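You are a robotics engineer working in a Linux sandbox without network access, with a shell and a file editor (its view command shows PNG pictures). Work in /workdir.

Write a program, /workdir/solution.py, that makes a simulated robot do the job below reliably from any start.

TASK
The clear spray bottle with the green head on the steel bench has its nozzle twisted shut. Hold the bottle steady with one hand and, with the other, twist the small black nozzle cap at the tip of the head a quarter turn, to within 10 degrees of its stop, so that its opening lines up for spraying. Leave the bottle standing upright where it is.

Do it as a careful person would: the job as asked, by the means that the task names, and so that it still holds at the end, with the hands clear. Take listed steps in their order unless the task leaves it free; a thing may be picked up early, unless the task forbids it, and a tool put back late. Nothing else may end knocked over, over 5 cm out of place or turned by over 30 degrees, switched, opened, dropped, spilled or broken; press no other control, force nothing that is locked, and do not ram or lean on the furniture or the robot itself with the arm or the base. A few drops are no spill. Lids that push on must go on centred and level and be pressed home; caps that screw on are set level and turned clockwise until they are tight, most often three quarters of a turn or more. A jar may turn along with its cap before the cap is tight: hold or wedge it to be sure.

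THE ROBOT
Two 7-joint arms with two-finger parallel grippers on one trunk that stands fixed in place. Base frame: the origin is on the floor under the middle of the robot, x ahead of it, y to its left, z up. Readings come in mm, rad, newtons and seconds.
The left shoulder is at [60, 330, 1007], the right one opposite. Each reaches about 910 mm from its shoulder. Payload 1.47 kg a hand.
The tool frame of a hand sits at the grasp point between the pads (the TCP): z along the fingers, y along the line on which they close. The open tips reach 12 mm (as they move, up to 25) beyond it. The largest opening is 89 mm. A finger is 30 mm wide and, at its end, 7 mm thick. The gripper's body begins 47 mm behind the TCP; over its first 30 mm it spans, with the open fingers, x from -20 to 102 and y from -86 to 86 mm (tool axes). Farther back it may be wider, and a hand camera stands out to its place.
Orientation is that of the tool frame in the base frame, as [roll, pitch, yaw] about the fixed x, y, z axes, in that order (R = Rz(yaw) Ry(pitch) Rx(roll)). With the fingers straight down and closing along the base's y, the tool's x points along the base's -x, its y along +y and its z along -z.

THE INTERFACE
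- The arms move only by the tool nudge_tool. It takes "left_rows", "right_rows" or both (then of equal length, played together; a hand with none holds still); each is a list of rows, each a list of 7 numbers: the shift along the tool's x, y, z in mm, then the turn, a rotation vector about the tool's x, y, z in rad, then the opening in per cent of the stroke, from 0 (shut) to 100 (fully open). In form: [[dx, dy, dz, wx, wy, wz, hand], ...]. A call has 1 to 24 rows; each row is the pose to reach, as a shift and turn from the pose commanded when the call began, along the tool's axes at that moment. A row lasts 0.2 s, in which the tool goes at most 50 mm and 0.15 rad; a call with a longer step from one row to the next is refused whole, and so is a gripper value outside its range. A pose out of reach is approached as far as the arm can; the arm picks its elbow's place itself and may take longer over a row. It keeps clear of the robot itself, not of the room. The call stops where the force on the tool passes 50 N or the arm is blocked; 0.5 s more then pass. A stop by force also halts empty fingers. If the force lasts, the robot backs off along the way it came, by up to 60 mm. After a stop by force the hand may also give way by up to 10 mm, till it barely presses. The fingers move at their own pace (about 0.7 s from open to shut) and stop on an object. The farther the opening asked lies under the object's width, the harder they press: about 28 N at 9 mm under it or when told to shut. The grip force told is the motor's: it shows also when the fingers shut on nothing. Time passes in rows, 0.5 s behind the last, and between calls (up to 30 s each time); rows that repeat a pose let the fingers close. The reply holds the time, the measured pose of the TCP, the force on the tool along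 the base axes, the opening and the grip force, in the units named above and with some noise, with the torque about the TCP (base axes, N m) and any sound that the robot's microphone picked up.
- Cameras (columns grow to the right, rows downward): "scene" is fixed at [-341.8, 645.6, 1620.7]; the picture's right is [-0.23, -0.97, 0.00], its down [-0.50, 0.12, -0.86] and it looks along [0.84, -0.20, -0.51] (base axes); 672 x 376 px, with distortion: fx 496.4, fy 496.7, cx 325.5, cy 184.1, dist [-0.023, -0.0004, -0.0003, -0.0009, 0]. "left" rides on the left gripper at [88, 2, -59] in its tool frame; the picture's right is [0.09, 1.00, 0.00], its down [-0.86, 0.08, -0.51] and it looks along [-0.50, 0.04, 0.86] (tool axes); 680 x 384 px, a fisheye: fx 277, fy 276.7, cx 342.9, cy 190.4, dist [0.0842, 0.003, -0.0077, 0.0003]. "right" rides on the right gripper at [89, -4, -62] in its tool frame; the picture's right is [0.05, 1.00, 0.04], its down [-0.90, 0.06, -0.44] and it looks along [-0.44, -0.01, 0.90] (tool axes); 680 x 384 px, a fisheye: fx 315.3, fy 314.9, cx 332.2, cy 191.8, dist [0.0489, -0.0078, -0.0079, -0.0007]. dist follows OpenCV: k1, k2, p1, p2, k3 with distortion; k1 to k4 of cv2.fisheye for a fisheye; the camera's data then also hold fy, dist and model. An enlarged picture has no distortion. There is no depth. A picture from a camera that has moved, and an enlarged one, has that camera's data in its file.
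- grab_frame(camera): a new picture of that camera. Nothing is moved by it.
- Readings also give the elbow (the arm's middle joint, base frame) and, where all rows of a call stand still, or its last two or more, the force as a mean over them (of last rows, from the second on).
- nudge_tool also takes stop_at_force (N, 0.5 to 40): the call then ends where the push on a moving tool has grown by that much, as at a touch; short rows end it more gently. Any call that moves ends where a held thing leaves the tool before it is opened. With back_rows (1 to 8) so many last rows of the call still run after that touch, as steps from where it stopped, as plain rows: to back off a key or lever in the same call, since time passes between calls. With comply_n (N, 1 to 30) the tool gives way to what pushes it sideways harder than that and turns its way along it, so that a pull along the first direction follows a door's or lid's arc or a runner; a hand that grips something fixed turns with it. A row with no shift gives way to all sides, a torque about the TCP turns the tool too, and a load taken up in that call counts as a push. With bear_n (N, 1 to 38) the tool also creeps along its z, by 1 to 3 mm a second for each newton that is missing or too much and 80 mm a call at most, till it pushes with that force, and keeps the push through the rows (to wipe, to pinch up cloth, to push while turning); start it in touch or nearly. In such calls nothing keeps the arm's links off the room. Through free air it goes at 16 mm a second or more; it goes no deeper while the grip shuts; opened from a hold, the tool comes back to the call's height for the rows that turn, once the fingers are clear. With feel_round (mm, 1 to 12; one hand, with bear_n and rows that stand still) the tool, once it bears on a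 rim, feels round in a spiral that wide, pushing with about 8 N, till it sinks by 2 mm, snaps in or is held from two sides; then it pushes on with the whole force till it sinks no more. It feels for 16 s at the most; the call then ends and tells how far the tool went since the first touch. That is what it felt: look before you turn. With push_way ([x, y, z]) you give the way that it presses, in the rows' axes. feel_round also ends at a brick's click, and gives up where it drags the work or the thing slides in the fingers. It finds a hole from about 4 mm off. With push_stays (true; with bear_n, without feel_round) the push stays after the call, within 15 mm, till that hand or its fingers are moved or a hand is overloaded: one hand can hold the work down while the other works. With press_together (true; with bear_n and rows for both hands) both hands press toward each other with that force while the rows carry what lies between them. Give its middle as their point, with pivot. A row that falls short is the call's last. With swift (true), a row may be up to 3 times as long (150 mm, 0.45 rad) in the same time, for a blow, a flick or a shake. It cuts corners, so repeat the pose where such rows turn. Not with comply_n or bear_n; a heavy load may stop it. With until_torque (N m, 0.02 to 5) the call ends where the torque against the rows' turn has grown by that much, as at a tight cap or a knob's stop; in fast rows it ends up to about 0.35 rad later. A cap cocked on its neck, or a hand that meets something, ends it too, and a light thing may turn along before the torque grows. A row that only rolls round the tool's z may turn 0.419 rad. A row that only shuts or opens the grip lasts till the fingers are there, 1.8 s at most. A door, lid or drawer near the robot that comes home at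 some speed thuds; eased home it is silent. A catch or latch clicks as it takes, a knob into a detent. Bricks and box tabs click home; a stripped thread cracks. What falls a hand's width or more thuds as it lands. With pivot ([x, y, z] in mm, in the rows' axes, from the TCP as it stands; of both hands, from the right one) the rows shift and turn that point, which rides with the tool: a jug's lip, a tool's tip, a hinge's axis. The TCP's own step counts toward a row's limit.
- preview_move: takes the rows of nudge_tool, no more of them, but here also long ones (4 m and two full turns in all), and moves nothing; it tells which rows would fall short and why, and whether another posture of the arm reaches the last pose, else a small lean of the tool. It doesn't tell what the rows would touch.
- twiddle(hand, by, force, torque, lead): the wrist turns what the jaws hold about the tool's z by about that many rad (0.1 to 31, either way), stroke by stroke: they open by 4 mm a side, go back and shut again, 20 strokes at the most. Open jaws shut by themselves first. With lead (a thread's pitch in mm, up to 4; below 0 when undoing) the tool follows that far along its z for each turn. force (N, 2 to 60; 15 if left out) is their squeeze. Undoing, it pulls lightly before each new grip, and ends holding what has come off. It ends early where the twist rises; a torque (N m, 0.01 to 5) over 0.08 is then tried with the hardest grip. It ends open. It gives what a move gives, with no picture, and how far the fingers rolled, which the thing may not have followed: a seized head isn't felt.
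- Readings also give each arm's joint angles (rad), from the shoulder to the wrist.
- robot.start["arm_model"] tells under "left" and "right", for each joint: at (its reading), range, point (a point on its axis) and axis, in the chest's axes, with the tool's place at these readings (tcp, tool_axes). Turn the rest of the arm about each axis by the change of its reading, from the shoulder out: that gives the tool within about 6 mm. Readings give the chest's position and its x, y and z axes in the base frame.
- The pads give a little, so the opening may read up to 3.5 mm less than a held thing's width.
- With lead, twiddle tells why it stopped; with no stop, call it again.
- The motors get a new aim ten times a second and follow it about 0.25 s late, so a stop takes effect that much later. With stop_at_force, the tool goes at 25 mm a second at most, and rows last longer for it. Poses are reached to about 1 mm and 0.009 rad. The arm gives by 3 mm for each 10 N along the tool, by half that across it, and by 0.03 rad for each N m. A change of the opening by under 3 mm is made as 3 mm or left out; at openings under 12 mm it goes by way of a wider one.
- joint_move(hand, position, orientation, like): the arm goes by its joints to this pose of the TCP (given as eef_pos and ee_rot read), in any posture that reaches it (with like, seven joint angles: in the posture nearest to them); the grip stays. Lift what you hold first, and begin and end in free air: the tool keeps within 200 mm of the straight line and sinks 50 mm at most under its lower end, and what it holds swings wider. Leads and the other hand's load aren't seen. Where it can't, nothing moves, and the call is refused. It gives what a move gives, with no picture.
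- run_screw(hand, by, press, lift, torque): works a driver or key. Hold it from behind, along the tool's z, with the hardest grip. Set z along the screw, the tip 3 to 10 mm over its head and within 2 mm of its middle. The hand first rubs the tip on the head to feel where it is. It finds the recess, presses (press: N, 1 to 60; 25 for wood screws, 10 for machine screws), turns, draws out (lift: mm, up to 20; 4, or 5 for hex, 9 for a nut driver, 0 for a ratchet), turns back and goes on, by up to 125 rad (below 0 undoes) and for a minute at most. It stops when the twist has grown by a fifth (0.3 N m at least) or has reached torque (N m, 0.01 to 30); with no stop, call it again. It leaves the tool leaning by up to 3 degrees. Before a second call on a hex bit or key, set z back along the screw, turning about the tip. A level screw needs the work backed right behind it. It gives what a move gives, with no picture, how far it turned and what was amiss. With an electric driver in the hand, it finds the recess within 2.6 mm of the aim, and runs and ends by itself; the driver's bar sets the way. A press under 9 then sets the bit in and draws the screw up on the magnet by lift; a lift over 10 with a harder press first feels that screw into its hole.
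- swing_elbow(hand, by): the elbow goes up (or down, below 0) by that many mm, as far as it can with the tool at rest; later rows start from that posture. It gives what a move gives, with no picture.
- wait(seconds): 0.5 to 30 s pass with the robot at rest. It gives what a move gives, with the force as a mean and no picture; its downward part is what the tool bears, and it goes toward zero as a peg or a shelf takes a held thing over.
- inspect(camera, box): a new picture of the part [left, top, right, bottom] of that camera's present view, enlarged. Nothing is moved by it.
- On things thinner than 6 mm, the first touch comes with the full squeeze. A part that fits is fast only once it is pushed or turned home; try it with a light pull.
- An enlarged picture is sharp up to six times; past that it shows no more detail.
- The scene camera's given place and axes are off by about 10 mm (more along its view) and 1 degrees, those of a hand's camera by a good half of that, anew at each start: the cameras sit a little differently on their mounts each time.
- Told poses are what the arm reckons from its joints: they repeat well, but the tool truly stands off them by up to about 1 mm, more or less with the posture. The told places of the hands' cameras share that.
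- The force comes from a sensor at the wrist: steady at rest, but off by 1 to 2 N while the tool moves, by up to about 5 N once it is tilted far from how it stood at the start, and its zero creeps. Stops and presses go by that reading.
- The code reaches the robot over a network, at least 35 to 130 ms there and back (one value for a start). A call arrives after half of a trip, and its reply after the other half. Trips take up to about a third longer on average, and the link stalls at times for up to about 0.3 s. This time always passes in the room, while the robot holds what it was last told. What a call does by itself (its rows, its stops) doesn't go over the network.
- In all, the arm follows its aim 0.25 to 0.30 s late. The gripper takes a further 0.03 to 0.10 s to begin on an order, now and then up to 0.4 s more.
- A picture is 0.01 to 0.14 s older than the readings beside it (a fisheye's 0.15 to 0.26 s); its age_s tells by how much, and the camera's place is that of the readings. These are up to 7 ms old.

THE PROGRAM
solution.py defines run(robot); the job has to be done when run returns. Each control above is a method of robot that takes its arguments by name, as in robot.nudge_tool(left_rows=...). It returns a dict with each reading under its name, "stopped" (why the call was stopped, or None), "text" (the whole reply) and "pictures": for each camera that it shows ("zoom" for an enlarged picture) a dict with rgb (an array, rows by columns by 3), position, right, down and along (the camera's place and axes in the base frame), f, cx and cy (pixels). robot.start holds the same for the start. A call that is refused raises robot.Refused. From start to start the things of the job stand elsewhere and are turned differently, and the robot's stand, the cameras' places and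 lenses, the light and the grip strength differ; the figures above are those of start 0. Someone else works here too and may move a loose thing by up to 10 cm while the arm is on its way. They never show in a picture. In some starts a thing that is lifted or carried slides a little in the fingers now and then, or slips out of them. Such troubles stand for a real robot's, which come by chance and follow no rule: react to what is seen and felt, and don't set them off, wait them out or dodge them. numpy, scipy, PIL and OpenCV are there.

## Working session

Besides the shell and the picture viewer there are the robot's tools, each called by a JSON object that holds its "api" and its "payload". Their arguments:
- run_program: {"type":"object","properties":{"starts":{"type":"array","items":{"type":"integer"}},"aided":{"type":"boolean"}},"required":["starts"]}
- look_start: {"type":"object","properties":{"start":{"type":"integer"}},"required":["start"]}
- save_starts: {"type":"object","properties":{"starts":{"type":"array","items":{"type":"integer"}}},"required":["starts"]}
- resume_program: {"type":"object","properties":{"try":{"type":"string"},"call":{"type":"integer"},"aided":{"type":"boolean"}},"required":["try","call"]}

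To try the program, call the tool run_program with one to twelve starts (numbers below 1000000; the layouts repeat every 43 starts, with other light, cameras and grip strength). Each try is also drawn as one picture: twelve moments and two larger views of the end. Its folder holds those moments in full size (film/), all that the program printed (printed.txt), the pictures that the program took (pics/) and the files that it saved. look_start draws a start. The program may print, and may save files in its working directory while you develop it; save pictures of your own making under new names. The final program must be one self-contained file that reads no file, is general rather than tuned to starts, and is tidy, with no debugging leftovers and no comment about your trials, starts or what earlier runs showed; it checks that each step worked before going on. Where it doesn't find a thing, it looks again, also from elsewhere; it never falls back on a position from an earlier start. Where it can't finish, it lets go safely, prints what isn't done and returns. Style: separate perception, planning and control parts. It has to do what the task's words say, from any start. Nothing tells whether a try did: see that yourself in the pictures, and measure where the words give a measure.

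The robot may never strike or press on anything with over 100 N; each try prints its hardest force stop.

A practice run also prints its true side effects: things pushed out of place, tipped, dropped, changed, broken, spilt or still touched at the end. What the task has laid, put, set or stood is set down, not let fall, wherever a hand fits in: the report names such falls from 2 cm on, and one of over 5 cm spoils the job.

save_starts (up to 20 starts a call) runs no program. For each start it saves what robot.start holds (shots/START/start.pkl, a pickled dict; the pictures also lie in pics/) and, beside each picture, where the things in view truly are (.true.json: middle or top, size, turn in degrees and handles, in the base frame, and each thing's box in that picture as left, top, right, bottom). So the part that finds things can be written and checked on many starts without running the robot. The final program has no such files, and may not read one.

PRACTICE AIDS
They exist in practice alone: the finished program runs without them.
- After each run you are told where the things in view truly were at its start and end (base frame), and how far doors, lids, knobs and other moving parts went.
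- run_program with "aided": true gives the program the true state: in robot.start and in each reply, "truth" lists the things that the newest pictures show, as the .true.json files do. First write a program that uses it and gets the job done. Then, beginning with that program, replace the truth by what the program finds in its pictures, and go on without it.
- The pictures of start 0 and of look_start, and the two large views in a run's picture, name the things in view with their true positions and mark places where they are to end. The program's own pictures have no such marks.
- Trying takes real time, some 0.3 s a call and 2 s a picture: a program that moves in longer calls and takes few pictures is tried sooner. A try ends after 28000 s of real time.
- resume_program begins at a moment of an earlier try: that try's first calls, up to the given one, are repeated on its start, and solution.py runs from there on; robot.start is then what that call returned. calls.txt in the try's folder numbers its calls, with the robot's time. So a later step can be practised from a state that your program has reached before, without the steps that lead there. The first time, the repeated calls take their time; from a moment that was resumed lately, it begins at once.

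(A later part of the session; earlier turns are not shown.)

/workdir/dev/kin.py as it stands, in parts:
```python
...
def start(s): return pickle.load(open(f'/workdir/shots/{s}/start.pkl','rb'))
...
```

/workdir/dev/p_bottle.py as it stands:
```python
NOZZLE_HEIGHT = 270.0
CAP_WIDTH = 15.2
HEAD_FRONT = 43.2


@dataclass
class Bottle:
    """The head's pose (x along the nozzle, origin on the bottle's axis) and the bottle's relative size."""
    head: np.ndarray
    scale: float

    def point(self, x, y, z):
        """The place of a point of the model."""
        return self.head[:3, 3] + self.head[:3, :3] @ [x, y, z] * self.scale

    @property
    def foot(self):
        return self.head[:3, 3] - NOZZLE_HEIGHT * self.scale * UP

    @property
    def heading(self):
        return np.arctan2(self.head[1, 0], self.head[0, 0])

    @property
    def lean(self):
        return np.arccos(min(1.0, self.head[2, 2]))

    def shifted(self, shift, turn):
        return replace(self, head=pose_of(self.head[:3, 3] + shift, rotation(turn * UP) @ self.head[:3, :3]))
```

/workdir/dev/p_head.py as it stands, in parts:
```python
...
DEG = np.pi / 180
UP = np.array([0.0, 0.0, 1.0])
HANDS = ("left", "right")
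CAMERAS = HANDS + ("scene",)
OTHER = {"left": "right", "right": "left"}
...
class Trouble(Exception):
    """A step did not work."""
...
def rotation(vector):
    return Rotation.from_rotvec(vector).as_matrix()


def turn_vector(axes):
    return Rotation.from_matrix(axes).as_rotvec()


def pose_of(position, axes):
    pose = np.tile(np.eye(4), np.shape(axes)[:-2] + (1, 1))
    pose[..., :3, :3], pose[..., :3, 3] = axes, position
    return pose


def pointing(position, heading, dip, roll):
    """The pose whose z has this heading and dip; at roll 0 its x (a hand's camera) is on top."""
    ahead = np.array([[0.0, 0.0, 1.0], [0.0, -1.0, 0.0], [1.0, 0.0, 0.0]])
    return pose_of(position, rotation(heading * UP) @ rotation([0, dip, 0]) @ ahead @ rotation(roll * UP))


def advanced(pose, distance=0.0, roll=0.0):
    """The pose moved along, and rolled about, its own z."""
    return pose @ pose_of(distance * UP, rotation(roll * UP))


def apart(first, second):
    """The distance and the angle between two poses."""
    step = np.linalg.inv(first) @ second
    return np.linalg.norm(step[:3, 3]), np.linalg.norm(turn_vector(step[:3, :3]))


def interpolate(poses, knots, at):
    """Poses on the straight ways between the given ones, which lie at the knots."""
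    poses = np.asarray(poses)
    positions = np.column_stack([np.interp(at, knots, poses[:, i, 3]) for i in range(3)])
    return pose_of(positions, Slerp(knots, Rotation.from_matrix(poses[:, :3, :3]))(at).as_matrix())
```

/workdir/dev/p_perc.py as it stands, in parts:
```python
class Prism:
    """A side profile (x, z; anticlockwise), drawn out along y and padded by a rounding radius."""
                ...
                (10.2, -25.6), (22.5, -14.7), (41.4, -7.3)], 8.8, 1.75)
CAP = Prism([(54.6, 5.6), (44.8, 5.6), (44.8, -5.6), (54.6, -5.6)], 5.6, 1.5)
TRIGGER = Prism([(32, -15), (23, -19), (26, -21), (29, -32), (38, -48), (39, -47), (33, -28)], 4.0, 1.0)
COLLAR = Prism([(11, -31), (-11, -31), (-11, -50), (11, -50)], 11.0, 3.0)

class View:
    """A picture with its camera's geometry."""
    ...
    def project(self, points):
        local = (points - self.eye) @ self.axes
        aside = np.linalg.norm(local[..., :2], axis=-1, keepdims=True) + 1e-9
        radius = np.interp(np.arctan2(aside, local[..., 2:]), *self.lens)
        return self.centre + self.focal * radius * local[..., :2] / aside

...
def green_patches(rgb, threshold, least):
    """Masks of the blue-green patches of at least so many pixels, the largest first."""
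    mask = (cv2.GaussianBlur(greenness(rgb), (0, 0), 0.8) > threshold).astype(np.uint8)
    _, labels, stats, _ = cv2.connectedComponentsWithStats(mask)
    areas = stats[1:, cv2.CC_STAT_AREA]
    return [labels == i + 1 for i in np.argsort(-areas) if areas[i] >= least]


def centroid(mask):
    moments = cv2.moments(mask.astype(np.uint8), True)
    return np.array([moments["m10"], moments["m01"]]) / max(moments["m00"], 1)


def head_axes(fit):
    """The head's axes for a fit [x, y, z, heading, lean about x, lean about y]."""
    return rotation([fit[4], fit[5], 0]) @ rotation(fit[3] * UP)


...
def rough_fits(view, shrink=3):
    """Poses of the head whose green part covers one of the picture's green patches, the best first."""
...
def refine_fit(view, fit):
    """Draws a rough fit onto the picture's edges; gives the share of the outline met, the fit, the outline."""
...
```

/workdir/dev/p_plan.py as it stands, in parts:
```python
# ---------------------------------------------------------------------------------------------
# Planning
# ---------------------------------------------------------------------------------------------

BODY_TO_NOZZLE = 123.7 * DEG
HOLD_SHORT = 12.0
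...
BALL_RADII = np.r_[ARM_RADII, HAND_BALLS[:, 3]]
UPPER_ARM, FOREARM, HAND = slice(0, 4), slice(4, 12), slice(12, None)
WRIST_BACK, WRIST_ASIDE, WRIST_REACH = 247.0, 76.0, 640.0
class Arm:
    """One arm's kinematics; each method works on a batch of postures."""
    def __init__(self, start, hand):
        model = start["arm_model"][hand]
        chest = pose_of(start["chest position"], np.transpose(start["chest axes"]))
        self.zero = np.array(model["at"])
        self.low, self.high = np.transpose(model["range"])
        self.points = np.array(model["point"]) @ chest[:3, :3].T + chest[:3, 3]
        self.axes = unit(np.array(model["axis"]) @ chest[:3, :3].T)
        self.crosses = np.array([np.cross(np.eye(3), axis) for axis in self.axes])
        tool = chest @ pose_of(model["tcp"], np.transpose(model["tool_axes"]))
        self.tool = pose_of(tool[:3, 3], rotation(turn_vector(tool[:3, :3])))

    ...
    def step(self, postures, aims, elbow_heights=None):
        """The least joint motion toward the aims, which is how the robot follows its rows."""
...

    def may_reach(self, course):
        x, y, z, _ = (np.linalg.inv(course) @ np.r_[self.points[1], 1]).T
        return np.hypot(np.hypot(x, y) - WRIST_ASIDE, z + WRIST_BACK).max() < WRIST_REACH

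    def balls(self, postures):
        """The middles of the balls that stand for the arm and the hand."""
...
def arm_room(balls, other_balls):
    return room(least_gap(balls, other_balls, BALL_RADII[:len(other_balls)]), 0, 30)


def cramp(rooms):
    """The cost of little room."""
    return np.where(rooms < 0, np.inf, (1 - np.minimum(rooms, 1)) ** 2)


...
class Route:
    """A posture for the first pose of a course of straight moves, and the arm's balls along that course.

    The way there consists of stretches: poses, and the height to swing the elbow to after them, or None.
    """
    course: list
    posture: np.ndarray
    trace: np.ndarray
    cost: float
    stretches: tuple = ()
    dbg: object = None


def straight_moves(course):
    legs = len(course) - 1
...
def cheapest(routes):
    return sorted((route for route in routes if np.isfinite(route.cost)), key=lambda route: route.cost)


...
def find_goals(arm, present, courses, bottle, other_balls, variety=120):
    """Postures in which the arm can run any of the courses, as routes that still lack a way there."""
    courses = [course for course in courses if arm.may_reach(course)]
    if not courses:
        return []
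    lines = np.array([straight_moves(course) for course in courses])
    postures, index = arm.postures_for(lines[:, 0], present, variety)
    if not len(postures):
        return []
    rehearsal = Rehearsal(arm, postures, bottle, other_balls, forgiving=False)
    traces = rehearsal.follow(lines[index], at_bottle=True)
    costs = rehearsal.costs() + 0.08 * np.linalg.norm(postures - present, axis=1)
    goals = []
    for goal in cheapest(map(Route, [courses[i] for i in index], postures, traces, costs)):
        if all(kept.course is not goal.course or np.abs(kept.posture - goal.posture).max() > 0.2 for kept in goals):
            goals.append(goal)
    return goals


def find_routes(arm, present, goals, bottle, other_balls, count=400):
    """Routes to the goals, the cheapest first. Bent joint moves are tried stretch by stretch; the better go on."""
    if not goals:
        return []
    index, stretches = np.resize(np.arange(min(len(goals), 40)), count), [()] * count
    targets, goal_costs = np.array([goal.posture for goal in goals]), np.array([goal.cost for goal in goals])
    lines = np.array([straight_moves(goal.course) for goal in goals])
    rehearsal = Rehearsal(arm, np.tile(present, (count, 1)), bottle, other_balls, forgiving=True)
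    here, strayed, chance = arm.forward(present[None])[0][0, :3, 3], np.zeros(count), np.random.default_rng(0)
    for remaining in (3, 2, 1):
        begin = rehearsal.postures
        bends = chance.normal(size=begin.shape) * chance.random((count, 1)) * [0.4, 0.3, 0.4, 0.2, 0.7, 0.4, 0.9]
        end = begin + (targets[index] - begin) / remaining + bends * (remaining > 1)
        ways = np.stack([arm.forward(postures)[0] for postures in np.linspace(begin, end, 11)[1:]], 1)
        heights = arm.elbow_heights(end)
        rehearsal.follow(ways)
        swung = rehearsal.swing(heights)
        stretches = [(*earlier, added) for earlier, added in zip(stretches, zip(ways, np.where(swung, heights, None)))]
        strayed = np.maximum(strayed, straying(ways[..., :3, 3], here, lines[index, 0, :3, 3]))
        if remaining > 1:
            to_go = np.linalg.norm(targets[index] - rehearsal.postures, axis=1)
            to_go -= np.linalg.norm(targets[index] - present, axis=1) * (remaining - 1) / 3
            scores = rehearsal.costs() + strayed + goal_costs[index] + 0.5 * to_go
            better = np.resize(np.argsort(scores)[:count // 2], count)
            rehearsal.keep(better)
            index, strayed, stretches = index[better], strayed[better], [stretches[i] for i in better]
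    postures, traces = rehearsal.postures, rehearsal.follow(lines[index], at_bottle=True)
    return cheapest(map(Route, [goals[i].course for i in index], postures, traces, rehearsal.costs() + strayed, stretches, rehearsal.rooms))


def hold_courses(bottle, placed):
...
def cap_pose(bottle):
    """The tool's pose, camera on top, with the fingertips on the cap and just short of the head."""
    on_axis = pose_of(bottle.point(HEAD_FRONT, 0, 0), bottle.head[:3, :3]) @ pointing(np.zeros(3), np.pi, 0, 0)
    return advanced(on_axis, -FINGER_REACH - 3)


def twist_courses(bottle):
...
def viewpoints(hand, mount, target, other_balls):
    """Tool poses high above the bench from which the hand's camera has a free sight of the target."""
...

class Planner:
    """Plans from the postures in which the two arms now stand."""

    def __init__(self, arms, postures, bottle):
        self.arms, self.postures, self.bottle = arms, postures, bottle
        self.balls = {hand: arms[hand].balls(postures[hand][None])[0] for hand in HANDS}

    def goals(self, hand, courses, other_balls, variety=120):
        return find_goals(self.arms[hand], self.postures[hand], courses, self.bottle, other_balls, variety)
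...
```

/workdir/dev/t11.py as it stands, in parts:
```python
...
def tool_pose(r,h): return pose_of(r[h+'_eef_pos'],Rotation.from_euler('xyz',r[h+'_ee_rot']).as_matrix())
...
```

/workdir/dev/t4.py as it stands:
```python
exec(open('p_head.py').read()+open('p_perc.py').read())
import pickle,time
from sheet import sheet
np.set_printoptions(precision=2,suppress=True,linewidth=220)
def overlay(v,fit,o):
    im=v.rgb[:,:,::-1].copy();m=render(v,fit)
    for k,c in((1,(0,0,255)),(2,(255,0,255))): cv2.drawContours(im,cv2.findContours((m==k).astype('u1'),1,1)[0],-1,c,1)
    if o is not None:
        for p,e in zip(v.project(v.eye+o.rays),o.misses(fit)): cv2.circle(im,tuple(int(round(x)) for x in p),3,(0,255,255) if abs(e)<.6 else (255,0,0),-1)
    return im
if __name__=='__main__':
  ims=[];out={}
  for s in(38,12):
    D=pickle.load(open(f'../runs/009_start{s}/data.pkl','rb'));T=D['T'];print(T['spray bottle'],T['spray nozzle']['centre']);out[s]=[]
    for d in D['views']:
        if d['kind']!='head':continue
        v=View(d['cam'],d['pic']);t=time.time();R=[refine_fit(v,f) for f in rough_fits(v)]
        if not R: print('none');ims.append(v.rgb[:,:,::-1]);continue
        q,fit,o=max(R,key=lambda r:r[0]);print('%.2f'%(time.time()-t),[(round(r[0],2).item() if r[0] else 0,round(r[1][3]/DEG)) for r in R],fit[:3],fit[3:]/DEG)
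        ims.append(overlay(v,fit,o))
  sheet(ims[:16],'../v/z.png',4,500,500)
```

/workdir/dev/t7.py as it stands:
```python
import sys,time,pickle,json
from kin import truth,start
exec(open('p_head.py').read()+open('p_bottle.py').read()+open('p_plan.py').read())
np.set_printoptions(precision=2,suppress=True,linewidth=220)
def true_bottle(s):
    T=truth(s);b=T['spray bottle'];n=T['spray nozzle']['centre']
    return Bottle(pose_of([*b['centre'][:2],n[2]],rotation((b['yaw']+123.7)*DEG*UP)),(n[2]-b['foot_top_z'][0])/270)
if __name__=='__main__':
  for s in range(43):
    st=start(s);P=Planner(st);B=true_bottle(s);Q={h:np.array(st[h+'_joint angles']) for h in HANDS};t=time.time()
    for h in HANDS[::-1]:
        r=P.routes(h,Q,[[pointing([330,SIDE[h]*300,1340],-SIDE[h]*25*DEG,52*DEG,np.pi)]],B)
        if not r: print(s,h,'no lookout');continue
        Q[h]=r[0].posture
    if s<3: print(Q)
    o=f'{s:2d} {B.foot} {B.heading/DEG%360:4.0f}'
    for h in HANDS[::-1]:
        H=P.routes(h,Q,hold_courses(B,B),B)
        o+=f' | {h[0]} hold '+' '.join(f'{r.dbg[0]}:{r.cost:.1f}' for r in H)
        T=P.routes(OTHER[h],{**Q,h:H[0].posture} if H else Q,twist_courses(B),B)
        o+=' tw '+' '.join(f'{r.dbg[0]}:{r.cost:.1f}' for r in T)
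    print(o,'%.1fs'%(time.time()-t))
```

```bash
cd /workdir/dev && python3 - <<'EOF'
s=open('p_plan.py').read()
s=s.replace("    dbg: object = None\n","").replace(", stretches, rehearsal.rooms))",", stretches))")
s=s.replace('''        model = start["arm_model"][hand]
''','''        self.hand = hand
        model = start["arm_model"][hand]
''')
s=s.replace("    course: list\n    posture","    hand: str\n    course: list\n    posture")
s=s.replace('''    for goal in cheapest(map(Route, [courses[i] for i in index], postures, traces, costs)):''',
'''    for goal in cheapest(Route(arm.hand, courses[i], *rest) for i, *rest in zip(index, postures, traces, costs)):''')
s=s.replace('''    return cheapest(map(Route, [goals[i].course for i in index], postures, traces, rehearsal.costs() + strayed, stretches))''',
'''    return cheapest(Route(arm.hand, goals[i].course, *rest)
                    for i, *rest in zip(index, postures, traces, rehearsal.costs() + strayed, stretches))''')
s=s.replace('''    def may_reach(self, course):''','''    def may_reach(self, course, spare=0):''').replace(".max() < WRIST_REACH",".max() < WRIST_REACH - spare")
a=s.index("class Planner")
s=s[:a]+'''def placements():
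    """Ways to shift and turn the bottle on the bench, the slightest first."""
    shifts = [np.zeros(3)] + [rotation(heading * DEG * UP) @ [length, 0, 0]
                              for length in (50, 110, 180, 250, 320, 390, 460) for heading in range(0, 360, 15)]
    return sorted(product(shifts, np.arange(-120, 121, 20) * DEG),
                  key=lambda option: np.linalg.norm(option[0]) / 25 + abs(option[1]))


class Planner:
    """Plans from the postures in which the two arms now stand. Each list of routes has the cheapest first."""

    def __init__(self, arms, postures, bottle):
        self.arms, self.postures, self.bottle = arms, postures, bottle
        self.balls = {hand: arms[hand].balls(postures[hand][None])[0] for hand in HANDS}

    def with_bottle(self, bottle):
        return Planner(self.arms, self.postures, bottle)

    def may_reach(self, hand, courses, spare=0):
        return any(self.arms[hand].may_reach(course, spare) for course in courses)

    def goals(self, hand, courses, other_balls, variety=120):
        return find_goals(self.arms[hand], self.postures[hand], courses, self.bottle, other_balls, variety)

    def routes(self, hand, goals, other_balls):
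        return find_routes(self.arms[hand], self.postures[hand], goals, self.bottle, other_balls)

    def through(self, hand, courses, variety=120):
        """Routes through any of the courses while the other arm stays as it is."""
        other_balls = self.balls[OTHER[hand]]
        return self.routes(hand, self.goals(hand, courses, other_balls, variety), other_balls)

    def holds_for_twist(self, holder, turn):
        """Routes to a hold that, with the bottle turned by so much, lets the other hand twist the cap."""
        twister, turned = OTHER[holder], self.with_bottle(self.bottle.shifted(0, turn))
        courses = hold_courses(self.bottle, turned.bottle)
        twists = self.may_reach(holder, courses) and turned.goals(
            twister, twist_courses(turned.bottle), self.balls[holder][SHOULDER])
        if not twists:
            return []

        def twists_beside(hold):
            rooms = arm_room(np.concatenate([goal.trace for goal in twists]), hold.trace[-1])
            costs = cramp(rooms.reshape(len(twists), -1).min(1))
            return cheapest(goal.dearer(cost) for goal, cost in zip(twists, costs))

        def twist_cost(hold):
            return min((goal.cost for goal in twists_beside(hold)), default=np.inf)

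        goals = cheapest(goal.dearer(twist_cost(goal)) for goal in self.goals(holder, courses, self.balls[twister]))
        holds = sorted(self.routes(holder, goals, self.balls[twister]), key=lambda hold: hold.cost + twist_cost(hold))
        for hold in holds[:30:10]:
            for twist in turned.routes(twister, twists_beside(hold), hold.trace[-1]):
                return [hold.dearer(twist.cost)]
        return []

    def holds(self):
        """Routes to a hold for the job; they turn the bottle on its spot only if the arms need that."""
        routes = []
        for turn in np.array([0, 12, -12, 25, -25, 40, -40]) * DEG:
            penalty = 1.2 + abs(turn) if turn else 0
            if routes and routes[0].cost < penalty + 1:
                break
            routes += [route.dearer(penalty) for hand in HANDS for route in self.holds_for_twist(hand, turn)]
            routes = cheapest(routes)
        return routes

    def moves(self, placed):
        """Routes by which a hand takes the bottle and slides it to this place."""
        return cheapest(route for hand in HANDS for route in self.through(hand, hold_courses(self.bottle, placed)))

    def workplace(self, is_clear):
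        """The nearest place for a bottle that the two hands cannot work on where it stands."""
        tries = 0
        for shift, turn in placements():
            placed = self.bottle.shifted(shift, turn)
            holders = [hand for hand in HANDS if self.may_reach(OTHER[hand], twist_courses(placed), 25)
                       and self.may_reach(hand, hold_courses(placed, placed), 25)]
            if not (holders and any(self.may_reach(hand, hold_courses(self.bottle, placed)) for hand in HANDS)
                    and is_clear(shift)):
                continue
            holds = (route for hand in holders for route in self.with_bottle(placed).holds_for_twist(hand, 0))
            if any(route.cost < 2 for route in holds) and self.moves(placed):
                return placed
            tries += 1
            if tries == 40:
                break
        raise Trouble("the two hands cannot both reach the bottle")


'''
s=s.replace("UPPER_ARM, FOREARM, HAND = slice(0, 4),","SHOULDER, UPPER_ARM, FOREARM, HAND = slice(0, 2), slice(0, 4),")
open('p_plan.py','w').write(s)
s=open('p_perc.py').read()
s=s.replace("CAP = Prism([(54.6, 5.6), (44.8, 5.6), (44.8, -5.6), (54.6, -5.6)], 5.6, 1.5)","CAP = Prism([(54.6, 5.9), (44.8, 5.9), (44.8, -5.9), (54.6, -5.9)], 5.9, 1.6)")
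s=s.replace("(38, -48), (39, -47), (33, -28)], 4.0, 1.0)","(39, -50), (41, -49), (34, -28)], 5.0, 1.0)")
s=s.replace("COLLAR = Prism([(11, -31), (-11, -31), (-11, -50), (11, -50)], 11.0, 3.0)","COLLAR = Prism([(10, -32), (-10, -32), (-10, -48), (10, -48)], 10.0, 4.0)")
s='''# ---------------------------------------------------------------------------------------------
# Perception
# ---------------------------------------------------------------------------------------------

'''+open('p_bottle.py').read()+s
open('p_perc.py','w').write(s)
open('p_bottle.py','w').write('')
s=open('p_head.py').read()
s=s.replace('''def pointing(''','''def tool_pose(reading, hand):
    return pose_of(reading[f"{hand}_eef_pos"], Rotation.from_euler("xyz", reading[f"{hand}_ee_rot"]).as_matrix())


def pointing(''')
open('p_head.py','w').write(s)
EOF
cat > p_eyes.py <<'EOF'


@dataclass
class Sighting:
    """The head in one picture: its outline, and the fit for a bottle of the model's own size."""
    outline: Outline
    fit: np.ndarray

    def bottle(self, scale):
        eye = self.outline.view.eye
        return Bottle(pose_of(eye + (self.fit[:3] - eye) * scale, head_axes(self.fit)), scale)


def find_head(view, expected):
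    """The sighting of the head in an enlarged picture, or None."""
    fits = rough_fits(view)
    if expected is not None:
        fits.append(np.r_[view.eye + (expected.head[:3, 3] - view.eye) / expected.scale, expected.heading, 0, 0])
    share, fit, outline = max((refine_fit(view, fit) for fit in fits), key=lambda item: item[0], default=(0,) * 3)
    return Sighting(outline, fit) if share > 0.7 else None


def locate(sightings, scale=1.03, scale_doubt=0.06):
    """The bottle that suits all sightings best, and the misfit left. Each camera's mount is found along with it."""
    cameras = sorted({sighting.outline.view.camera for sighting in sightings})
    doubts = np.array([MOUNT_DOUBT * (2 if camera == "scene" else 1) for camera in cameras]).ravel()
    kept = [np.abs(sighting.outline.misses(sighting.fit)) < 0.8 for sighting in sightings]

    def weighted(sighting, misses):
        # Blur swells a whole outline, and neighbouring rays err alike.
        noise = 0.4 + np.linalg.norm(sighting.fit[:3] - sighting.outline.view.eye) / 1500
        return (misses - 0.7 * misses.mean()) / noise * np.sqrt(12 / len(misses))

    def residuals(x):
        mounts = dict(zip(cameras, x[7:].reshape(-1, 6)))
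        misses = [weighted(sighting, sighting.outline.misses(x[:6], x[6], mounts[sighting.outline.view.camera])[keep])
                  for sighting, keep in zip(sightings, kept)]
        return np.concatenate([*misses, x[4:6] / DEG, [(x[6] - scale) / scale_doubt], x[7:] / doubts])

    guess = np.r_[sightings[-1].bottle(scale).head[:3, 3], sightings[-1].fit[3:], scale, 0 * doubts]
    found = least_squares(residuals, guess, x_scale="jac")
    return Bottle(pose_of(found.x[:3], head_axes(found.x)), found.x[6]), 2 * found.cost


MOUNT_DOUBT = np.array([4, 4, 7, 0.6 * DEG, 0.6 * DEG, 0.6 * DEG])


class Eyes:
    def __init__(self, robot):
        self.robot = robot
        self.mounts = {}
        for hand in HANDS:
            view = View(hand, robot.start["pictures"][hand])
            self.mounts[hand] = np.linalg.inv(tool_pose(robot.start, hand)) @ pose_of(view.eye, view.axes)

    def frame(self, camera):
        return View(camera, self.robot.grab_frame(camera=camera)["pictures"][camera])

    def enlarge(self, frame, pixel, radius):
        size = np.array(frame.rgb.shape[1::-1])
        radius = int(np.clip(radius, 14, size[1] / 2 - 1))
        middle = np.clip(pixel, radius, size - radius - 1).astype(int)
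        box = np.r_[middle - radius, middle + radius].tolist()
        return View(frame.camera, self.robot.inspect(camera=frame.camera, box=box)["pictures"]["zoom"])

    def sight(self, camera, expected=None):
        """Looks for the head where it is expected, then at the green spots in the picture."""
        frame = self.frame(camera)
        for pixel, radius in likely_spots(frame, expected):
            sighting = find_head(self.enlarge(frame, pixel, radius), expected)
            if sighting:
                return sighting
        return None


def likely_spots(frame, expected):
    """Places in a whole picture that may show the head, as (pixel, radius), the likeliest first."""
    spots = []
    for threshold in (3.0, 1.8):
        for patch in green_patches(frame.rgb, threshold, 15):
            pixel, radius = centroid(patch), 1.9 * np.sqrt(patch.sum())
            compact = max(cv2.boundingRect(patch.astype(np.uint8))[2:]) < 1.4 * radius < 300
            if compact and all(np.linalg.norm(pixel - known) > 0.4 * size for known, size in spots):
                spots.append((pixel, radius))
    if expected is None:
        return spots[:5]
    middle = expected.point(12, 0, -12)
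    pixel, radius = frame.project(middle), 75 * frame.focal[0] / np.linalg.norm(middle - frame.eye)
    offsets = [np.linalg.norm(spot[0] - pixel) / radius for spot in spots]
    nearby = [spots[i] for i in np.argsort(offsets) if 0.2 < offsets[i] < 2.2]
    in_view = np.all((pixel > 0) & (pixel < frame.rgb.shape[1::-1]))
    return [(pixel, radius)] * int(in_view) + nearby[:2]


def clear_ways(frames, bottle):
    return lambda shift: True


EOF
cat > p_ctl.py <<'EOF'
# ---------------------------------------------------------------------------------------------
# Control
# ---------------------------------------------------------------------------------------------

STROKE = 88.8
ROW_SHIFT, ROW_TURN, MOST_ROWS = 40.0, 0.1, 24
CAP_OPENING = 32.0
SEARCH_SPOTS = [(650, 0, 1130), (500, 750, 1130), (500, -750, 1130), (800, 200, 1100), (600, -250, 1100)]


def paced(poses, pace):
    """The way through these poses, cut into rows of even length."""
    efforts = [max(np.array(apart(*pair)) / [ROW_SHIFT, ROW_TURN]) / pace + 1e-6 for pair in zip(poses, poses[1:])]
    knots = np.r_[0, np.cumsum(efforts)]
    return interpolate(poses, knots, np.linspace(0, knots[-1], int(knots[-1]) + 2)[1:])


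class Hands:
    """Moves the hands, and keeps the newest readings."""

    def __init__(self, robot):
        self.robot, self.reading = robot, robot.start
        self.grips = dict.fromkeys(HANDS, 100.0)

    def pose(self, hand):
        return tool_pose(self.reading, hand)

    def postures(self):
        return {hand: np.array(self.reading[f"{hand}_joint angles"]) for hand in HANDS}

    def opening(self, hand):
        return self.reading[f"{hand}_opening"]

    def squeeze(self, hand):
        return self.reading[f"{hand}_gripper_force"]

    def twist(self, hand):
        """The torque about the tool's z."""
        return self.pose(hand)[:3, 2] @ self.reading[f"{hand}_wrist_torque"]

    def settle(self):
        self.reading = self.robot.wait(seconds=0.5)

    def rows(self, hand, steps):
        return {f"{hand}_rows": [[*map(float, step), self.grips[hand]] for step in steps]}

    def follow(self, hand, poses, pace=1.0, **limits):
        poses = paced([self.pose(hand), *poses], pace)
        for first in range(0, len(poses), MOST_ROWS):
            part = poses[first:first + MOST_ROWS]
            steps = np.linalg.inv(self.pose(hand)) @ part
            rows = self.rows(hand, np.hstack([steps[:, :3, 3], turn_vector(steps[:, :3, :3])]))
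            if "fall short" in self.robot.preview_move(**rows)["text"]:
                raise Trouble(f"the {hand} hand cannot go the planned way")
            self.reading = self.robot.nudge_tool(**rows, **limits)
            distance, angle = apart(self.pose(hand), part[-1])
            if self.reading["stopped"] or distance > 12 or angle > 0.08:
                raise Trouble(f"the {hand} hand was held up ({self.reading['stopped'] or 'it fell short'})")

    def swing_elbow(self, hand, height):
        self.reading = self.robot.swing_elbow(hand=hand, by=float(height - self.reading[f"{hand}_elbow"][2]))
        if self.reading["stopped"]:
            raise Trouble(f"the {hand} elbow was held up ({self.reading['stopped']})")

    def grip(self, hand, opening):
        self.grips[hand] = float(np.clip(100 * opening / STROKE, 0, 100))
        self.reading = self.robot.nudge_tool(**self.rows(hand, np.zeros((3, 6))))

    def roll(self, hand, angle, step, torque):
        """Rolls about the tool's z by at most this angle, till the torque against it has grown by so much."""
        steps = np.zeros((min(MOST_ROWS, int(np.ceil(angle / step))), 6))
        steps[:, 5] = step * np.arange(1, len(steps) + 1)
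        self.reading = self.robot.nudge_tool(**self.rows(hand, steps), until_torque=torque)


class Job:
    def __init__(self, robot):
        self.eyes, self.hands = Eyes(robot), Hands(robot)
        self.arms = {hand: Arm(robot.start, hand) for hand in HANDS}
        self.troubles = (Trouble, robot.Refused)
        self.bottle, self.sightings, self.misfit = None, [], 0.0
        self.exits = {hand: [] for hand in HANDS}
        self.undone = {"the nozzle is not twisted open"}

    def planner(self):
        return Planner(self.arms, self.hands.postures(), self.bottle)

    # Finding the bottle

    def look(self, camera, anywhere=False):
        """Adds what this camera shows to the knowledge of the bottle; tells whether it shows the head."""
        sighting = self.eyes.sight(camera, None if anywhere else self.bottle)
        if sighting is None:
            return False
        size = (self.bottle.scale, 0.02) if self.sized else ()
        bottle, misfit = locate(self.sightings + [sighting], *size)
        if self.sightings and misfit > self.misfit + 40:
            self.sightings = []
            bottle, misfit = locate([sighting], *size)
        self.sightings.append(sighting)
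        self.bottle, self.misfit = bottle, misfit
        return True

    sized = False

    def aim_camera(self, hand, bottle):
        """Points the hand's camera at the head from a new angle, if it can."""
        planner, mount = self.planner().with_bottle(bottle), self.eyes.mounts[hand]
        before = self.hands.pose(hand) @ mount
        poses = [pose for pose in viewpoints(hand, mount, bottle.point(0, 0, 0), planner.balls[OTHER[hand]])
                 if abs(turn_vector((np.linalg.inv(before) @ pose @ mount)[:3, :3])[2]) > 45 * DEG]
        for route in planner.through(hand, [[pose] for pose in poses], variety=6)[:1]:
            self.travel(route)
            self.hands.settle()

    def search(self):
        for spot in SEARCH_SPOTS:
            for hand in HANDS:
                self.aim_camera(hand, Bottle(pose_of(spot, np.eye(3)), 1.0))
            for camera in CAMERAS:
                if self.look(camera, anywhere=True):
                    for other in set(HANDS) - {camera}:
                        self.look(other)
                    return
        raise Trouble("the spray bottle is nowhere to be seen")

    def survey(self):
        """Measures the bottle's place from several viewpoints, till four pictures agree on it."""
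        seen = self.bottle is not None
        for _ in range(5):
            if not seen:
                self.search()
            seen = False
            for hand in HANDS:
                self.aim_camera(hand, self.bottle)
                seen |= self.look(hand)
            if len(self.sightings) >= 4 and seen:
                self.sized = True
                return
        raise Trouble("the pictures do not agree on the bottle's place")

    def confirm_place(self, planned, hand):
        """Makes sure that the bottle still stands where this hand is heading."""
        self.hands.settle()
        if not any(self.look(camera) for camera in (OTHER[hand], hand, "scene")):
            raise Trouble("the bottle is out of sight")
        distance, angle = apart(planned.head, self.bottle.head)
        if distance > 8 or angle > 5 * DEG:
            raise Trouble("the bottle has moved")

    # Moving about

    def travel(self, route, watch=None):
        """Goes to the beginning of the route's course; calls watch each time the bottle is much nearer."""
        for poses, elbow_height in route.stretches:
            rings = np.digitize(self.bottle.distances(poses[:, :3, 3]), (170, 230)) if watch else [0]
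            for part in np.split(poses, np.flatnonzero(np.diff(rings) < 0) + 1):
                if watch:
                    watch()
                self.hands.follow(route.hand, part)
            if elbow_height is not None:
                self.hands.swing_elbow(route.hand, elbow_height)

    def let_go(self, hand, opening=STROKE):
        """Opens the hand and backs it out the way it came in."""
        if self.exits[hand]:
            self.hands.grip(hand, self.hands.opening(hand) + 12)
            self.hands.grip(hand, opening)
            self.hands.follow(hand, self.exits[hand], pace=0.5)
            self.exits[hand] = []

    def retry(self, step, recover, tries):
        for remaining in reversed(range(tries)):
            try:
                return step()
            except self.troubles as trouble:
                if not remaining:
                    raise
                print(f"Trying again: {trouble}.")
                recover()

    # Holding the bottle

    def take_hold(self, routes):
        """Grips the bottle's body by the first of the routes, and gives that route."""
        if not routes:
            raise Trouble("no hand can get to the bottle")
        route, planned = routes[0], self.bottle
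        hand, (far, near, grasp, _) = route.hand, route.course
        self.travel(route, watch=lambda: self.confirm_place(planned, hand))
        self.confirm_place(planned, hand)
        self.exits[hand] = [far]
        self.hands.follow(hand, [near], pace=0.6)
        self.confirm_place(planned, hand)
        self.exits[hand] = [near, far]
        self.hands.follow(hand, [grasp], pace=0.4, stop_at_force=5)
        self.confirm_place(planned, hand)
        width = BODY_THICKNESS * self.bottle.scale
        for extra in (16, 6, -4, -8, -12):
            if self.hands.squeeze(hand) < 12:
                self.hands.grip(hand, width + extra)
        self.check_hold(hand)
        return route

    def check_hold(self, hand):
        if self.hands.squeeze(hand) < 6 or abs(self.hands.opening(hand) - BODY_THICKNESS * self.bottle.scale) > 8:
            raise Trouble("the bottle does not sit in the grip")

    def carry(self, hand, origin, aim):
        """Slides the held bottle over the bench, from one pose of the hand to another."""
        self.sightings = []
        if not np.allclose(origin, aim, atol=1e-3):
            self.hands.follow(hand, [aim], pace=0.35)
            self.bottle = replace(self.bottle, head=aim @ np.linalg.inv(origin) @ self.bottle.head)
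            self.check_hold(hand)

    def start_over(self):
        for hand in HANDS:
            self.let_go(hand)
        self.survey()

    def move_bottle(self, place_for):
        """Takes the bottle to the place that place_for gives and leaves it there; gives where it stood."""
        route = self.retry(lambda: self.take_hold(self.planner().moves(place_for())), self.start_over, 4)
        before, (far, near, grasp, placed) = self.bottle, route.course
        self.carry(route.hand, grasp, placed)
        self.exits[route.hand] = [placed @ np.linalg.inv(grasp) @ pose for pose in (near, far)]
        self.start_over()
        return before

    # Twisting the cap

    def grip_cap(self, hand):
        routes = self.planner().through(hand, twist_courses(self.bottle))
        if not routes:
            raise Trouble(f"the {hand} hand cannot get to the cap")
        course, planned = routes[0].course, self.bottle
        self.travel(routes[0])
        self.hands.grip(hand, CAP_OPENING)
        seen = 0
        for pose in course[:3]:
            self.hands.follow(hand, [pose])
            self.hands.settle()
            seen += self.look(hand)
        if min(seen, len(self.sightings)) < 2:
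            raise Trouble("the cap is not seen clearly")
        grasp = cap_pose(self.bottle) @ np.linalg.inv(cap_pose(planned)) @ course[3]
        self.hands.follow(hand, [advanced(grasp, -20)], pace=0.4)
        self.exits[hand] = [advanced(grasp, -40)]
        self.hands.follow(hand, [grasp], pace=0.1, stop_at_force=4)
        self.hands.grip(hand, 0)
        if abs(self.hands.opening(hand) - CAP_WIDTH * self.bottle.scale) > 2.5:
            raise Trouble("the fingers are not on the cap")

    def twist_cap(self, hand):
        self.grip_cap(hand)
        begin, idle, turned = self.hands.pose(hand), self.hands.twist(hand), 0.0
        for _ in range(10):
            if turned < 78 * DEG:
                self.hands.roll(hand, 82 * DEG - turned, step=0.04, torque=0.25)
            else:
                self.hands.roll(hand, 14 * DEG, step=0.012, torque=0.15)
            turned = turn_vector(begin[:3, :3].T @ self.hands.pose(hand)[:3, :3])[2]
            self.exits[hand] = [advanced(self.hands.pose(hand), -40)]
            resistance = idle - self.hands.twist(hand)
            if turned > 85 * DEG and resistance > 0.2:
                return
            if turned > 102 * DEG or resistance > 0.7:
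                break
        raise Trouble("the cap did not come to its stop after a quarter turn")

    # The whole job

    def open_nozzle(self):
        route = self.retry(lambda: self.take_hold(self.planner().holds()), self.start_over, 5)
        holder, twister, (_, _, grasp, turned) = route.hand, OTHER[route.hand], route.course
        self.carry(holder, grasp, turned)
        self.look(twister)
        try:
            self.retry(lambda: self.twist_cap(twister), lambda: self.let_go(twister, CAP_OPENING), 3)
            self.undone.clear()
        finally:
            self.let_go(twister, CAP_OPENING)
            self.aim_camera(twister, self.bottle)
            self.hands.grip(twister, STROKE)
            self.carry(holder, turned, grasp)
            self.let_go(holder)
        return holder

    def do(self):
        self.survey()
        home = None
        if not self.planner().holds():
            home = self.move_bottle(lambda: self.planner().workplace(
                clear_ways([self.eyes.frame(hand) for hand in HANDS], self.bottle)))
        holder = self.open_nozzle()
        self.confirm_place(self.bottle, holder)
        if home:
            self.survey()
            self.move_bottle(lambda: home)


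def run(robot):
    job = Job(robot)
    try:
        job.do()
    except job.troubles as trouble:
        print(f"Not done: {trouble}; {job.undone}")
EOF
python3 - <<'EOF'
s=open('/workdir/dev/p_perc.py').read()
s=s.replace('''    def shifted(self, shift''','''    def distances(self, points):
        """How far the points are from the bottle's axis."""
        return cdist(points, np.linspace(self.foot, self.head[:3, 3], 12)).min(1)

    def shifted(self, shift''').replace("CAP_WIDTH = 15.2\n","CAP_WIDTH = 15.2\nBODY_THICKNESS = 40.0\n")
open('/workdir/dev/p_perc.py','w').write(s)
EOF
cat > p_dbg.py <<'EOF'


# DEBUG
import pickle, time
np.set_printoptions(precision=2, suppress=True, linewidth=220)
LOG = {'views': [], 'frames': []}
_find_head = find_head
def find_head(view, expected):
    r = _find_head(view, expected)
    LOG['views'].append(dict(cam=view.camera, view={k: (cv2.imencode('.png', v)[1] if k == 'rgb' else v) for k, v in view.__dict__.items() if k != 'lens'}, exp=expected and (expected.head, expected.scale), fit=r and r.fit, tag=LOG.get('tag')))
    print('   view', len(LOG['views']) - 1, view.camera, 'd%.0f' % np.linalg.norm(r.fit[:3] - view.eye) if r else 'NONE', r and 'share %.2f hd %.1f' % ((np.abs(r.outline.misses(r.fit)) < .6).sum() / r.outline.expected, r.fit[3] / DEG))
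    return r
_locate = locate
def locate(*a):
    b, m = _locate(*a)
    print('   locate n%d' % len(a[0]), b.head[:3, 3], 'cap', b.point(49.5, 0, 0), 'hd %.1f lean %.1f s %.3f misfit %.1f' % (b.heading / DEG, b.lean / DEG, b.scale, m))
    return b, m
def _wrap(cls, name, after):
    f = getattr(cls, name)
    def g(self, *a, **k):
        t = time.process_time()
        if cls is Job: LOG['tag'] = name; print('>', name)
        r = f(self, *a, **k); after(self, a, r, time.process_time() - t); return r
    setattr(cls, name, g)
def _st(name):
    def after(self, a, r, dt):
        h = a[0]; R = self.reading
        print('  ', name, h, 't', R['time_s'], R[h + '_eef_pos'], 'F', R[h + '_contact_force'], 'Fo', R[OTHER[h] + '_contact_force'], 'tw %.2f' % self.twist(h), 'op', R[h + '_opening'], R[h + '_gripper_force'], R['stopped'] or '', 'err %.1f %.3f' % apart(self.pose(h), a[1][-1]) if name == 'follow' else '')
    return after
for n in ('follow', 'grip', 'roll', 'swing_elbow'): _wrap(Hands, n, _st(n))
_wrap(Job, 'travel', lambda s, a, r, dt: print('  TRAVEL', a[0].hand, 'cost %.2f' % a[0].cost, s.hands.postures()[a[0].hand], 'dev %.2f' % np.abs(s.hands.postures()[a[0].hand] - a[0].posture).max()))
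for n in ('survey', 'take_hold', 'grip_cap', 'twist_cap', 'carry', 'let_go'): _wrap(Job, n, lambda *a: None)
_wrap(Planner, 'holds', lambda s, a, r, dt: print('  HOLDS %.1fs' % dt, [(x.hand, round(x.cost, 2), 'dip %.0f turn %.0f' % (np.arcsin(-x.course[0][2, 2]) / DEG, apart(*x.course[2:])[1] / DEG)) for x in r[:2]]))
_wrap(Planner, 'workplace', lambda s, a, r, dt: print('  WORKPLACE %.1fs' % dt, r.head[:3, 3], r.heading / DEG))
_run = run
def run(robot):
    try: _run(robot)
    finally: pickle.dump(LOG, open('log.pkl', 'wb')); print('.' * 1900)
EOF
cat > mk.sh <<'EOF'
#!/bin/bash
cd /workdir/dev; cat p_head.py p_perc.py p_eyes.py p_plan.py p_ctl.py > clean.py
if [ "$1" = clean ]; then cp clean.py ../solution.py; else cat clean.py p_dbg.py > ../solution.py; fi
python3 -c "import runpy;runpy.run_path('/workdir/solution.py')"
EOF
sed -i "s/^exec(open('p_head.py').*/exec(open('clean.py').read())/" t7.py t4.py; ./mk.sh
```

```text
(no output)
```

{"api": "run_program", "payload": {"starts": [33,12]}}

```text
start 33: the program crashed; ended at 31 s after 36 calls; force stops 0; side effects: none; picture: runs/012_start33/film.png
truly, at the start (base frame, mm): spray bottle middle [727.0, -24.0, 1046.0], turned 37.0 degrees; spray nozzle middle [675.0, -6.0, 1212.0], turned to 0.0 degrees (shut 0.0, open 90.0); spray trigger middle [693.0, -12.0, 1181.0], turned to -0.0 degrees (shut 0.0, open 20.0); spray head middle [722.0, -22.0, 1189.0], turned 37.0 degrees
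truly, at the end (base frame, mm): spray bottle middle [727.0, -24.0, 1046.0], turned 37.0 degrees; spray nozzle middle [675.0, -6.0, 1212.0], turned to 0.0 degrees (shut 0.0, open 90.0); spray trigger middle [693.0, -12.0, 1181.0], turned to -0.0 degrees (shut 0.0, open 20.0); spray head middle [722.0, -22.0, 1189.0], turned 37.0 degrees
truly, parts that move: spray nozzle turns from 0 (shut) to 90 (open) degrees: 0 at the start, 0 to 0 on the way, 0 at the end; spray trigger turns from 0 (shut) to 20 (open) degrees: -0 at the start, -0 to -0 on the way, -0 at the end
............................................................................................................................................................................................................................................................................................................................................................................................................................................................................................................................................................................................................................................................................................................................................................................................................................................................................................................
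Traceback (most recent call last):
  File "solution.py", line 1146, in run
    try: _run(robot)
         ~~~~^^^^^^^
  File "solution.py", line 1107, in run
    job.do()
    ~~~~~~^^
  File "solution.py", line 1094, in do
    if not self.planner().holds():
           ~~~~~~~~~~~~~~~~~~~~^^
  File "solution.py", line 1132, in g
    r = f(self, *a, **k); after(self, a, r, time.process_time() - t); return r
  File "solution.py", line 775, in holds
    routes += [route.dearer(penalty) for hand in HANDS for route in self.holds_for_twist(hand, turn)]
                                                                    ~~~~~~~~~~~~~~~~~~~~^^^^^^^^^^^^
  File "solution.py", line 761, in holds_for_twist
    goals = cheapest(goal.dearer(twist_cost(goal)) for goal in self.goals(holder, courses, self.balls[twister]))
  File "solution.py", line 612, in cheapest
    return sorted((route for route in routes if np.isfinite(route.cost)), key=lambda route: route.cost)
  File "solution.py", line 612, in <genexpr>
    return sorted((route for route in routes if np.isfinite(route.cost)), key=lambda route: route.cost)
                                      ^^^^^^
  File "solution.py", line 761, in <genexpr>
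    goals = cheapest(goal.dearer(twist_cost(goal)) for goal in self.goals(holder, courses, self.balls[twister]))
                     ^^^^^^^^^^^
AttributeError: 'Route' object has no attribute 'dearer'

start 12: the program crashed; ended at 29 s after 36 calls; force stops 0; side effects: none; picture: runs/012_start12/film.png
truly, at the start (base frame, mm): spray bottle middle [705.0, -199.0, 908.0], turned -16.0 degrees; spray nozzle middle [690.0, -153.0, 1053.0], turned to 0.0 degrees (shut 0.0, open 90.0); spray head middle [704.0, -194.0, 1033.0], turned -16.0 degrees; spray trigger middle [695.0, -169.0, 1026.0], turned to -0.0 degrees (shut 0.0, open 20.0)
truly, at the end (base frame, mm): spray bottle middle [705.0, -199.0, 908.0], turned -16.0 degrees; spray nozzle middle [690.0, -153.0, 1053.0], turned to 0.0 degrees (shut 0.0, open 90.0); spray head middle [704.0, -194.0, 1033.0], turned -16.0 degrees; spray trigger middle [695.0, -169.0, 1026.0], turned to -0.0 degrees (shut 0.0, open 20.0)
truly, parts that move: spray nozzle turns from 0 (shut) to 90 (open) degrees: 0 at the start, 0 to 0 on the way, 0 at the end; spray trigger turns from 0 (shut) to 20 (open) degrees: -0 at the start, -0 to -0 on the way, -0 at the end
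............................................................................................................................................................................................................................................................................................................................................................................................................................................................................................................................................................................................................................................................................................................................................................................................................................................................................................................
Traceback (most recent call last):
  File "solution.py", line 1146, in run
    try: _run(robot)
         ~~~~^^^^^^^
  File "solution.py", line 1107, in run
    job.do()
    ~~~~~~^^
  File "solution.py", line 1094, in do
    if not self.planner().holds():
           ~~~~~~~~~~~~~~~~~~~~^^
  File "solution.py", line 1132, in g
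    r = f(self, *a, **k); after(self, a, r, time.process_time() - t); return r
  File "solution.py", line 775, in holds
    routes += [route.dearer(penalty) for hand in HANDS for route in self.holds_for_twist(hand, turn)]
                                                                    ~~~~~~~~~~~~~~~~~~~~^^^^^^^^^^^^
  File "solution.py", line 761, in holds_for_twist
    goals = cheapest(goal.dearer(twist_cost(goal)) for goal in self.goals(holder, courses, self.balls[twister]))
  File "solution.py", line 612, in cheapest
    return sorted((route for route in routes if np.isfinite(route.cost)), key=lambda route: route.cost)
  File "solution.py", line 612, in <genexpr>
    return sorted((route for route in routes if np.isfinite(route.cost)), key=lambda route: route.cost)
                                      ^^^^^^
  File "solution.py", line 761, in <genexpr>
    goals = cheapest(goal.dearer(twist_cost(goal)) for goal in self.goals(holder, courses, self.balls[twister]))
                     ^^^^^^^^^^^
AttributeError: 'Route' object has no attribute 'dearer'
```

```bash
cd /workdir/dev && python3 - <<'EOF'
s=open('p_plan.py').read()
s=s.replace("    stretches: tuple = ()\n","""    stretches: tuple = ()

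    def dearer(self, cost):
        return replace(self, cost=self.cost + cost)
""")
open('p_plan.py','w').write(s)
s=open('p_dbg.py').read()
s=s.replace("; print('.' * 1900)","").replace("LOG = {","""import builtins
_f = open('dbg.txt', 'w')
def print(*a):
    builtins.print(*a, file=_f, flush=True)
    if str(a[0])[:1].isupper(): builtins.print(*a)
LOG = {""")
open('p_dbg.py','w').write(s)
EOF
./mk.sh; wc -l p_*.py; grep -v '^\.\.\.' ../runs/012_start33/printed.txt | head -32 | cut -c1-200; grep locate ../runs/012_start12/printed.txt
```

```text
    0 p_bottle.py
  308 p_ctl.py
   43 p_dbg.py
   98 p_eyes.py
   77 p_head.py
  247 p_perc.py
  382 p_plan.py
 1155 total
> survey
> travel
   follow left t 3.1 [363.8, 121.2, 1333.3] F [-0.2, -0.7, 0.0] Fo [0.0, -0.1, -0.2] tw 0.01 op 88.8 0.1  err 0.9 0.003
   follow left t 5.2 [414.6, 170.9, 1312.7] F [-0.6, -1.1, -0.2] Fo [-0.2, -0.3, -0.1] tw 0.01 op 88.8 0.0  err 0.6 0.005
   follow left t 7.3 [435.7, 273.0, 1321.8] F [-0.7, -1.5, 0.1] Fo [0.1, 0.1, 0.4] tw -0.00 op 88.8 0.0  err 0.9 0.006
  TRAVEL left cost 0.08 [ 0.36 -0.7  -0.51  2.11  0.97  1.2  -2.23] dev 0.01
> travel
   follow right t 10.5 [358.2, -125.7, 1326.2] F [-0.7, -0.3, 0.4] Fo [-0.9, -1.5, 0.3] tw 0.00 op 88.8 0.1  err 0.8 0.004
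   follow right t 12.8 [388.5, -154.3, 1323.8] F [-0.7, -0.9, -0.4] Fo [-0.8, -1.5, 0.3] tw -0.01 op 88.8 0.1  err 0.7 0.005
   follow right t 14.8 [426.3, -258.0, 1318.1] F [-1.2, -0.6, -0.5] Fo [-0.9, -1.8, 0.3] tw -0.00 op 88.8 0.0  err 1.0 0.006
  TRAVEL right cost 0.08 [ 0.33 -0.64 -0.51  2.08  1.02  1.34 -2.21] dev 0.01
   view 0 left d459 share 0.98 hd 161.3
   locate n1 [ 700.81    7.9  1229.47] cap [ 652.5    24.21 1229.5 ] hd 161.3 lean 0.0 s 1.030 misfit 0.4
   view 1 right d436 share 0.97 hd 160.6
   locate n2 [ 728.96  -18.53 1213.84] cap [ 676.68   -0.37 1214.09] hd 160.8 lean 0.3 s 1.118 misfit 4.6
> travel
   follow left t 19.6 [450.8, 227.3, 1320.3] F [-0.5, -1.3, 0.1] Fo [-1.0, -0.5, -0.1] tw -0.01 op 88.8 0.0  err 1.0 0.008
   follow left t 20.9 [459.3, 185.5, 1377.1] F [-0.7, -1.4, 0.1] Fo [-1.0, -0.7, -0.1] tw -0.00 op 88.8 0.1  err 0.4 0.007
   follow left t 22.4 [460.4, 151.0, 1408.9] F [-0.6, -1.3, 0.2] Fo [-1.1, -0.6, -0.2] tw 0.01 op 88.8 0.1  err 0.9 0.006
  TRAVEL left cost 0.06 [ 0.47 -0.44 -0.22  1.63  0.56  1.15 -2.5 ] dev 0.01
   view 2 left d424 share 0.91 hd 161.9
   locate n3 [ 727.5   -20.68 1212.27] cap [ 675.29   -2.66 1212.53] hd 161.0 lean 0.3 s 1.116 misfit 5.5
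> travel
   follow right t 26.3 [419.2, -312.0, 1319.6] F [-1.1, -0.7, -0.1] Fo [-0.8, -1.3, -0.1] tw -0.00 op 88.8 0.1  err 0.9 0.006
   follow right t 27.4 [386.9, -333.6, 1330.6] F [-1.4, -0.1, -0.4] Fo [-0.7, -1.1, 0.2] tw 0.00 op 88.8 0.1  err 0.8 0.004
   follow right t 29.8 [358.5, -392.9, 1329.5] F [-1.8, 0.0, -0.2] Fo [-1.1, -1.3, 0.1] tw 0.01 op 88.8 0.0  err 1.4 0.005
  TRAVEL right cost 0.07 [-0.22 -1.12 -0.37  2.55  1.36  0.97 -0.94] dev 0.01
   view 3 right d558 share 0.99 hd 161.1
   locate n4 [ 731.43  -22.44 1212.11] cap [ 678.92   -4.3  1212.29] hd 160.9 lean 0.2 s 1.122 misfit 7.5
Traceback (most recent call last):
```

{"api": "run_program", "payload": {"starts": [33,12]}}

```text
start 33: the program ran to its end; ended at 217 s after 219 calls; force stops 0; side effects: none; picture: runs/013_start33/film.png
truly, at the start (base frame, mm): spray bottle middle [727.0, -24.0, 1046.0], turned 37.0 degrees; spray nozzle middle [675.0, -6.0, 1212.0], turned to 0.0 degrees (shut 0.0, open 90.0); spray trigger middle [693.0, -12.0, 1181.0], turned to -0.0 degrees (shut 0.0, open 20.0); spray head middle [722.0, -22.0, 1189.0], turned 37.0 degrees
truly, at the end (base frame, mm): spray bottle middle [736.0, -10.0, 1046.0], turned 36.0 degrees; spray nozzle middle [684.0, 8.0, 1212.0], turned to 90.0 degrees (shut 0.0, open 90.0); spray trigger middle [702.0, 2.0, 1181.0], turned to -0.0 degrees (shut 0.0, open 20.0); spray head middle [731.0, -8.0, 1189.0], turned 36.0 degrees; dish brush middle [759.0, -344.0, 934.0], turned -134.0 degrees; used fork middle [1030.0, -7.0, 925.0], turned -132.0 degrees
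truly, parts that move: spray nozzle turns from 0 (shut) to 90 (open) degrees: 0 at the start, 0 to 90 on the way, 90 at the end; spray trigger turns from 0 (shut) to 20 (open) degrees: -0 at the start, -0 to -0 on the way, -0 at the end
Trying again: the cap did not come to its stop after a quarter turn.
Trying again: the cap did not come to its stop after a quarter turn.
Not done: the cap did not come to its stop after a quarter turn; {'the nozzle is not twisted open'}

start 12: the program ran to its end; ended at 207 s after 214 calls; force stops 0; side effects: none; picture: runs/013_start12/film.png
truly, at the start (base frame, mm): spray bottle middle [705.0, -199.0, 908.0], turned -16.0 degrees; spray nozzle middle [690.0, -153.0, 1053.0], turned to 0.0 degrees (shut 0.0, open 90.0); spray head middle [704.0, -194.0, 1033.0], turned -16.0 degrees; spray trigger middle [695.0, -169.0, 1026.0], turned to -0.0 degrees (shut 0.0, open 20.0)
truly, at the end (base frame, mm): spray bottle middle [720.0, -197.0, 908.0], turned -16.0 degrees; spray nozzle middle [706.0, -152.0, 1053.0], turned to 90.0 degrees (shut 0.0, open 90.0); spray trigger middle [711.0, -167.0, 1026.0], turned to -0.0 degrees (shut 0.0, open 20.0); spray head middle [719.0, -192.0, 1033.0], turned -16.0 degrees; dish brush middle [694.0, -366.0, 812.0], turned -143.0 degrees; sponge middle [532.0, -498.0, 809.0]; used fork middle [950.0, -143.0, 804.0], turned -168.0 degrees; used teaspoon middle [980.0, -209.0, 800.0], turned -134.0 degrees
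truly, parts that move: spray nozzle turns from 0 (shut) to 90 (open) degrees: 0 at the start, 0 to 90 on the way, 90 at the end; spray trigger turns from 0 (shut) to 20 (open) degrees: -0 at the start, -0 to -0 on the way, -0 at the end; steel bench drawer slides from 0 (shut) to 562 (open) mm: 0 at the start, 0 to 0 on the way, 0 at the end
Trying again: the cap did not come to its stop after a quarter turn.
Trying again: the cap did not come to its stop after a quarter turn.
Not done: the cap did not come to its stop after a quarter turn; {'the nozzle is not twisted open'}
```

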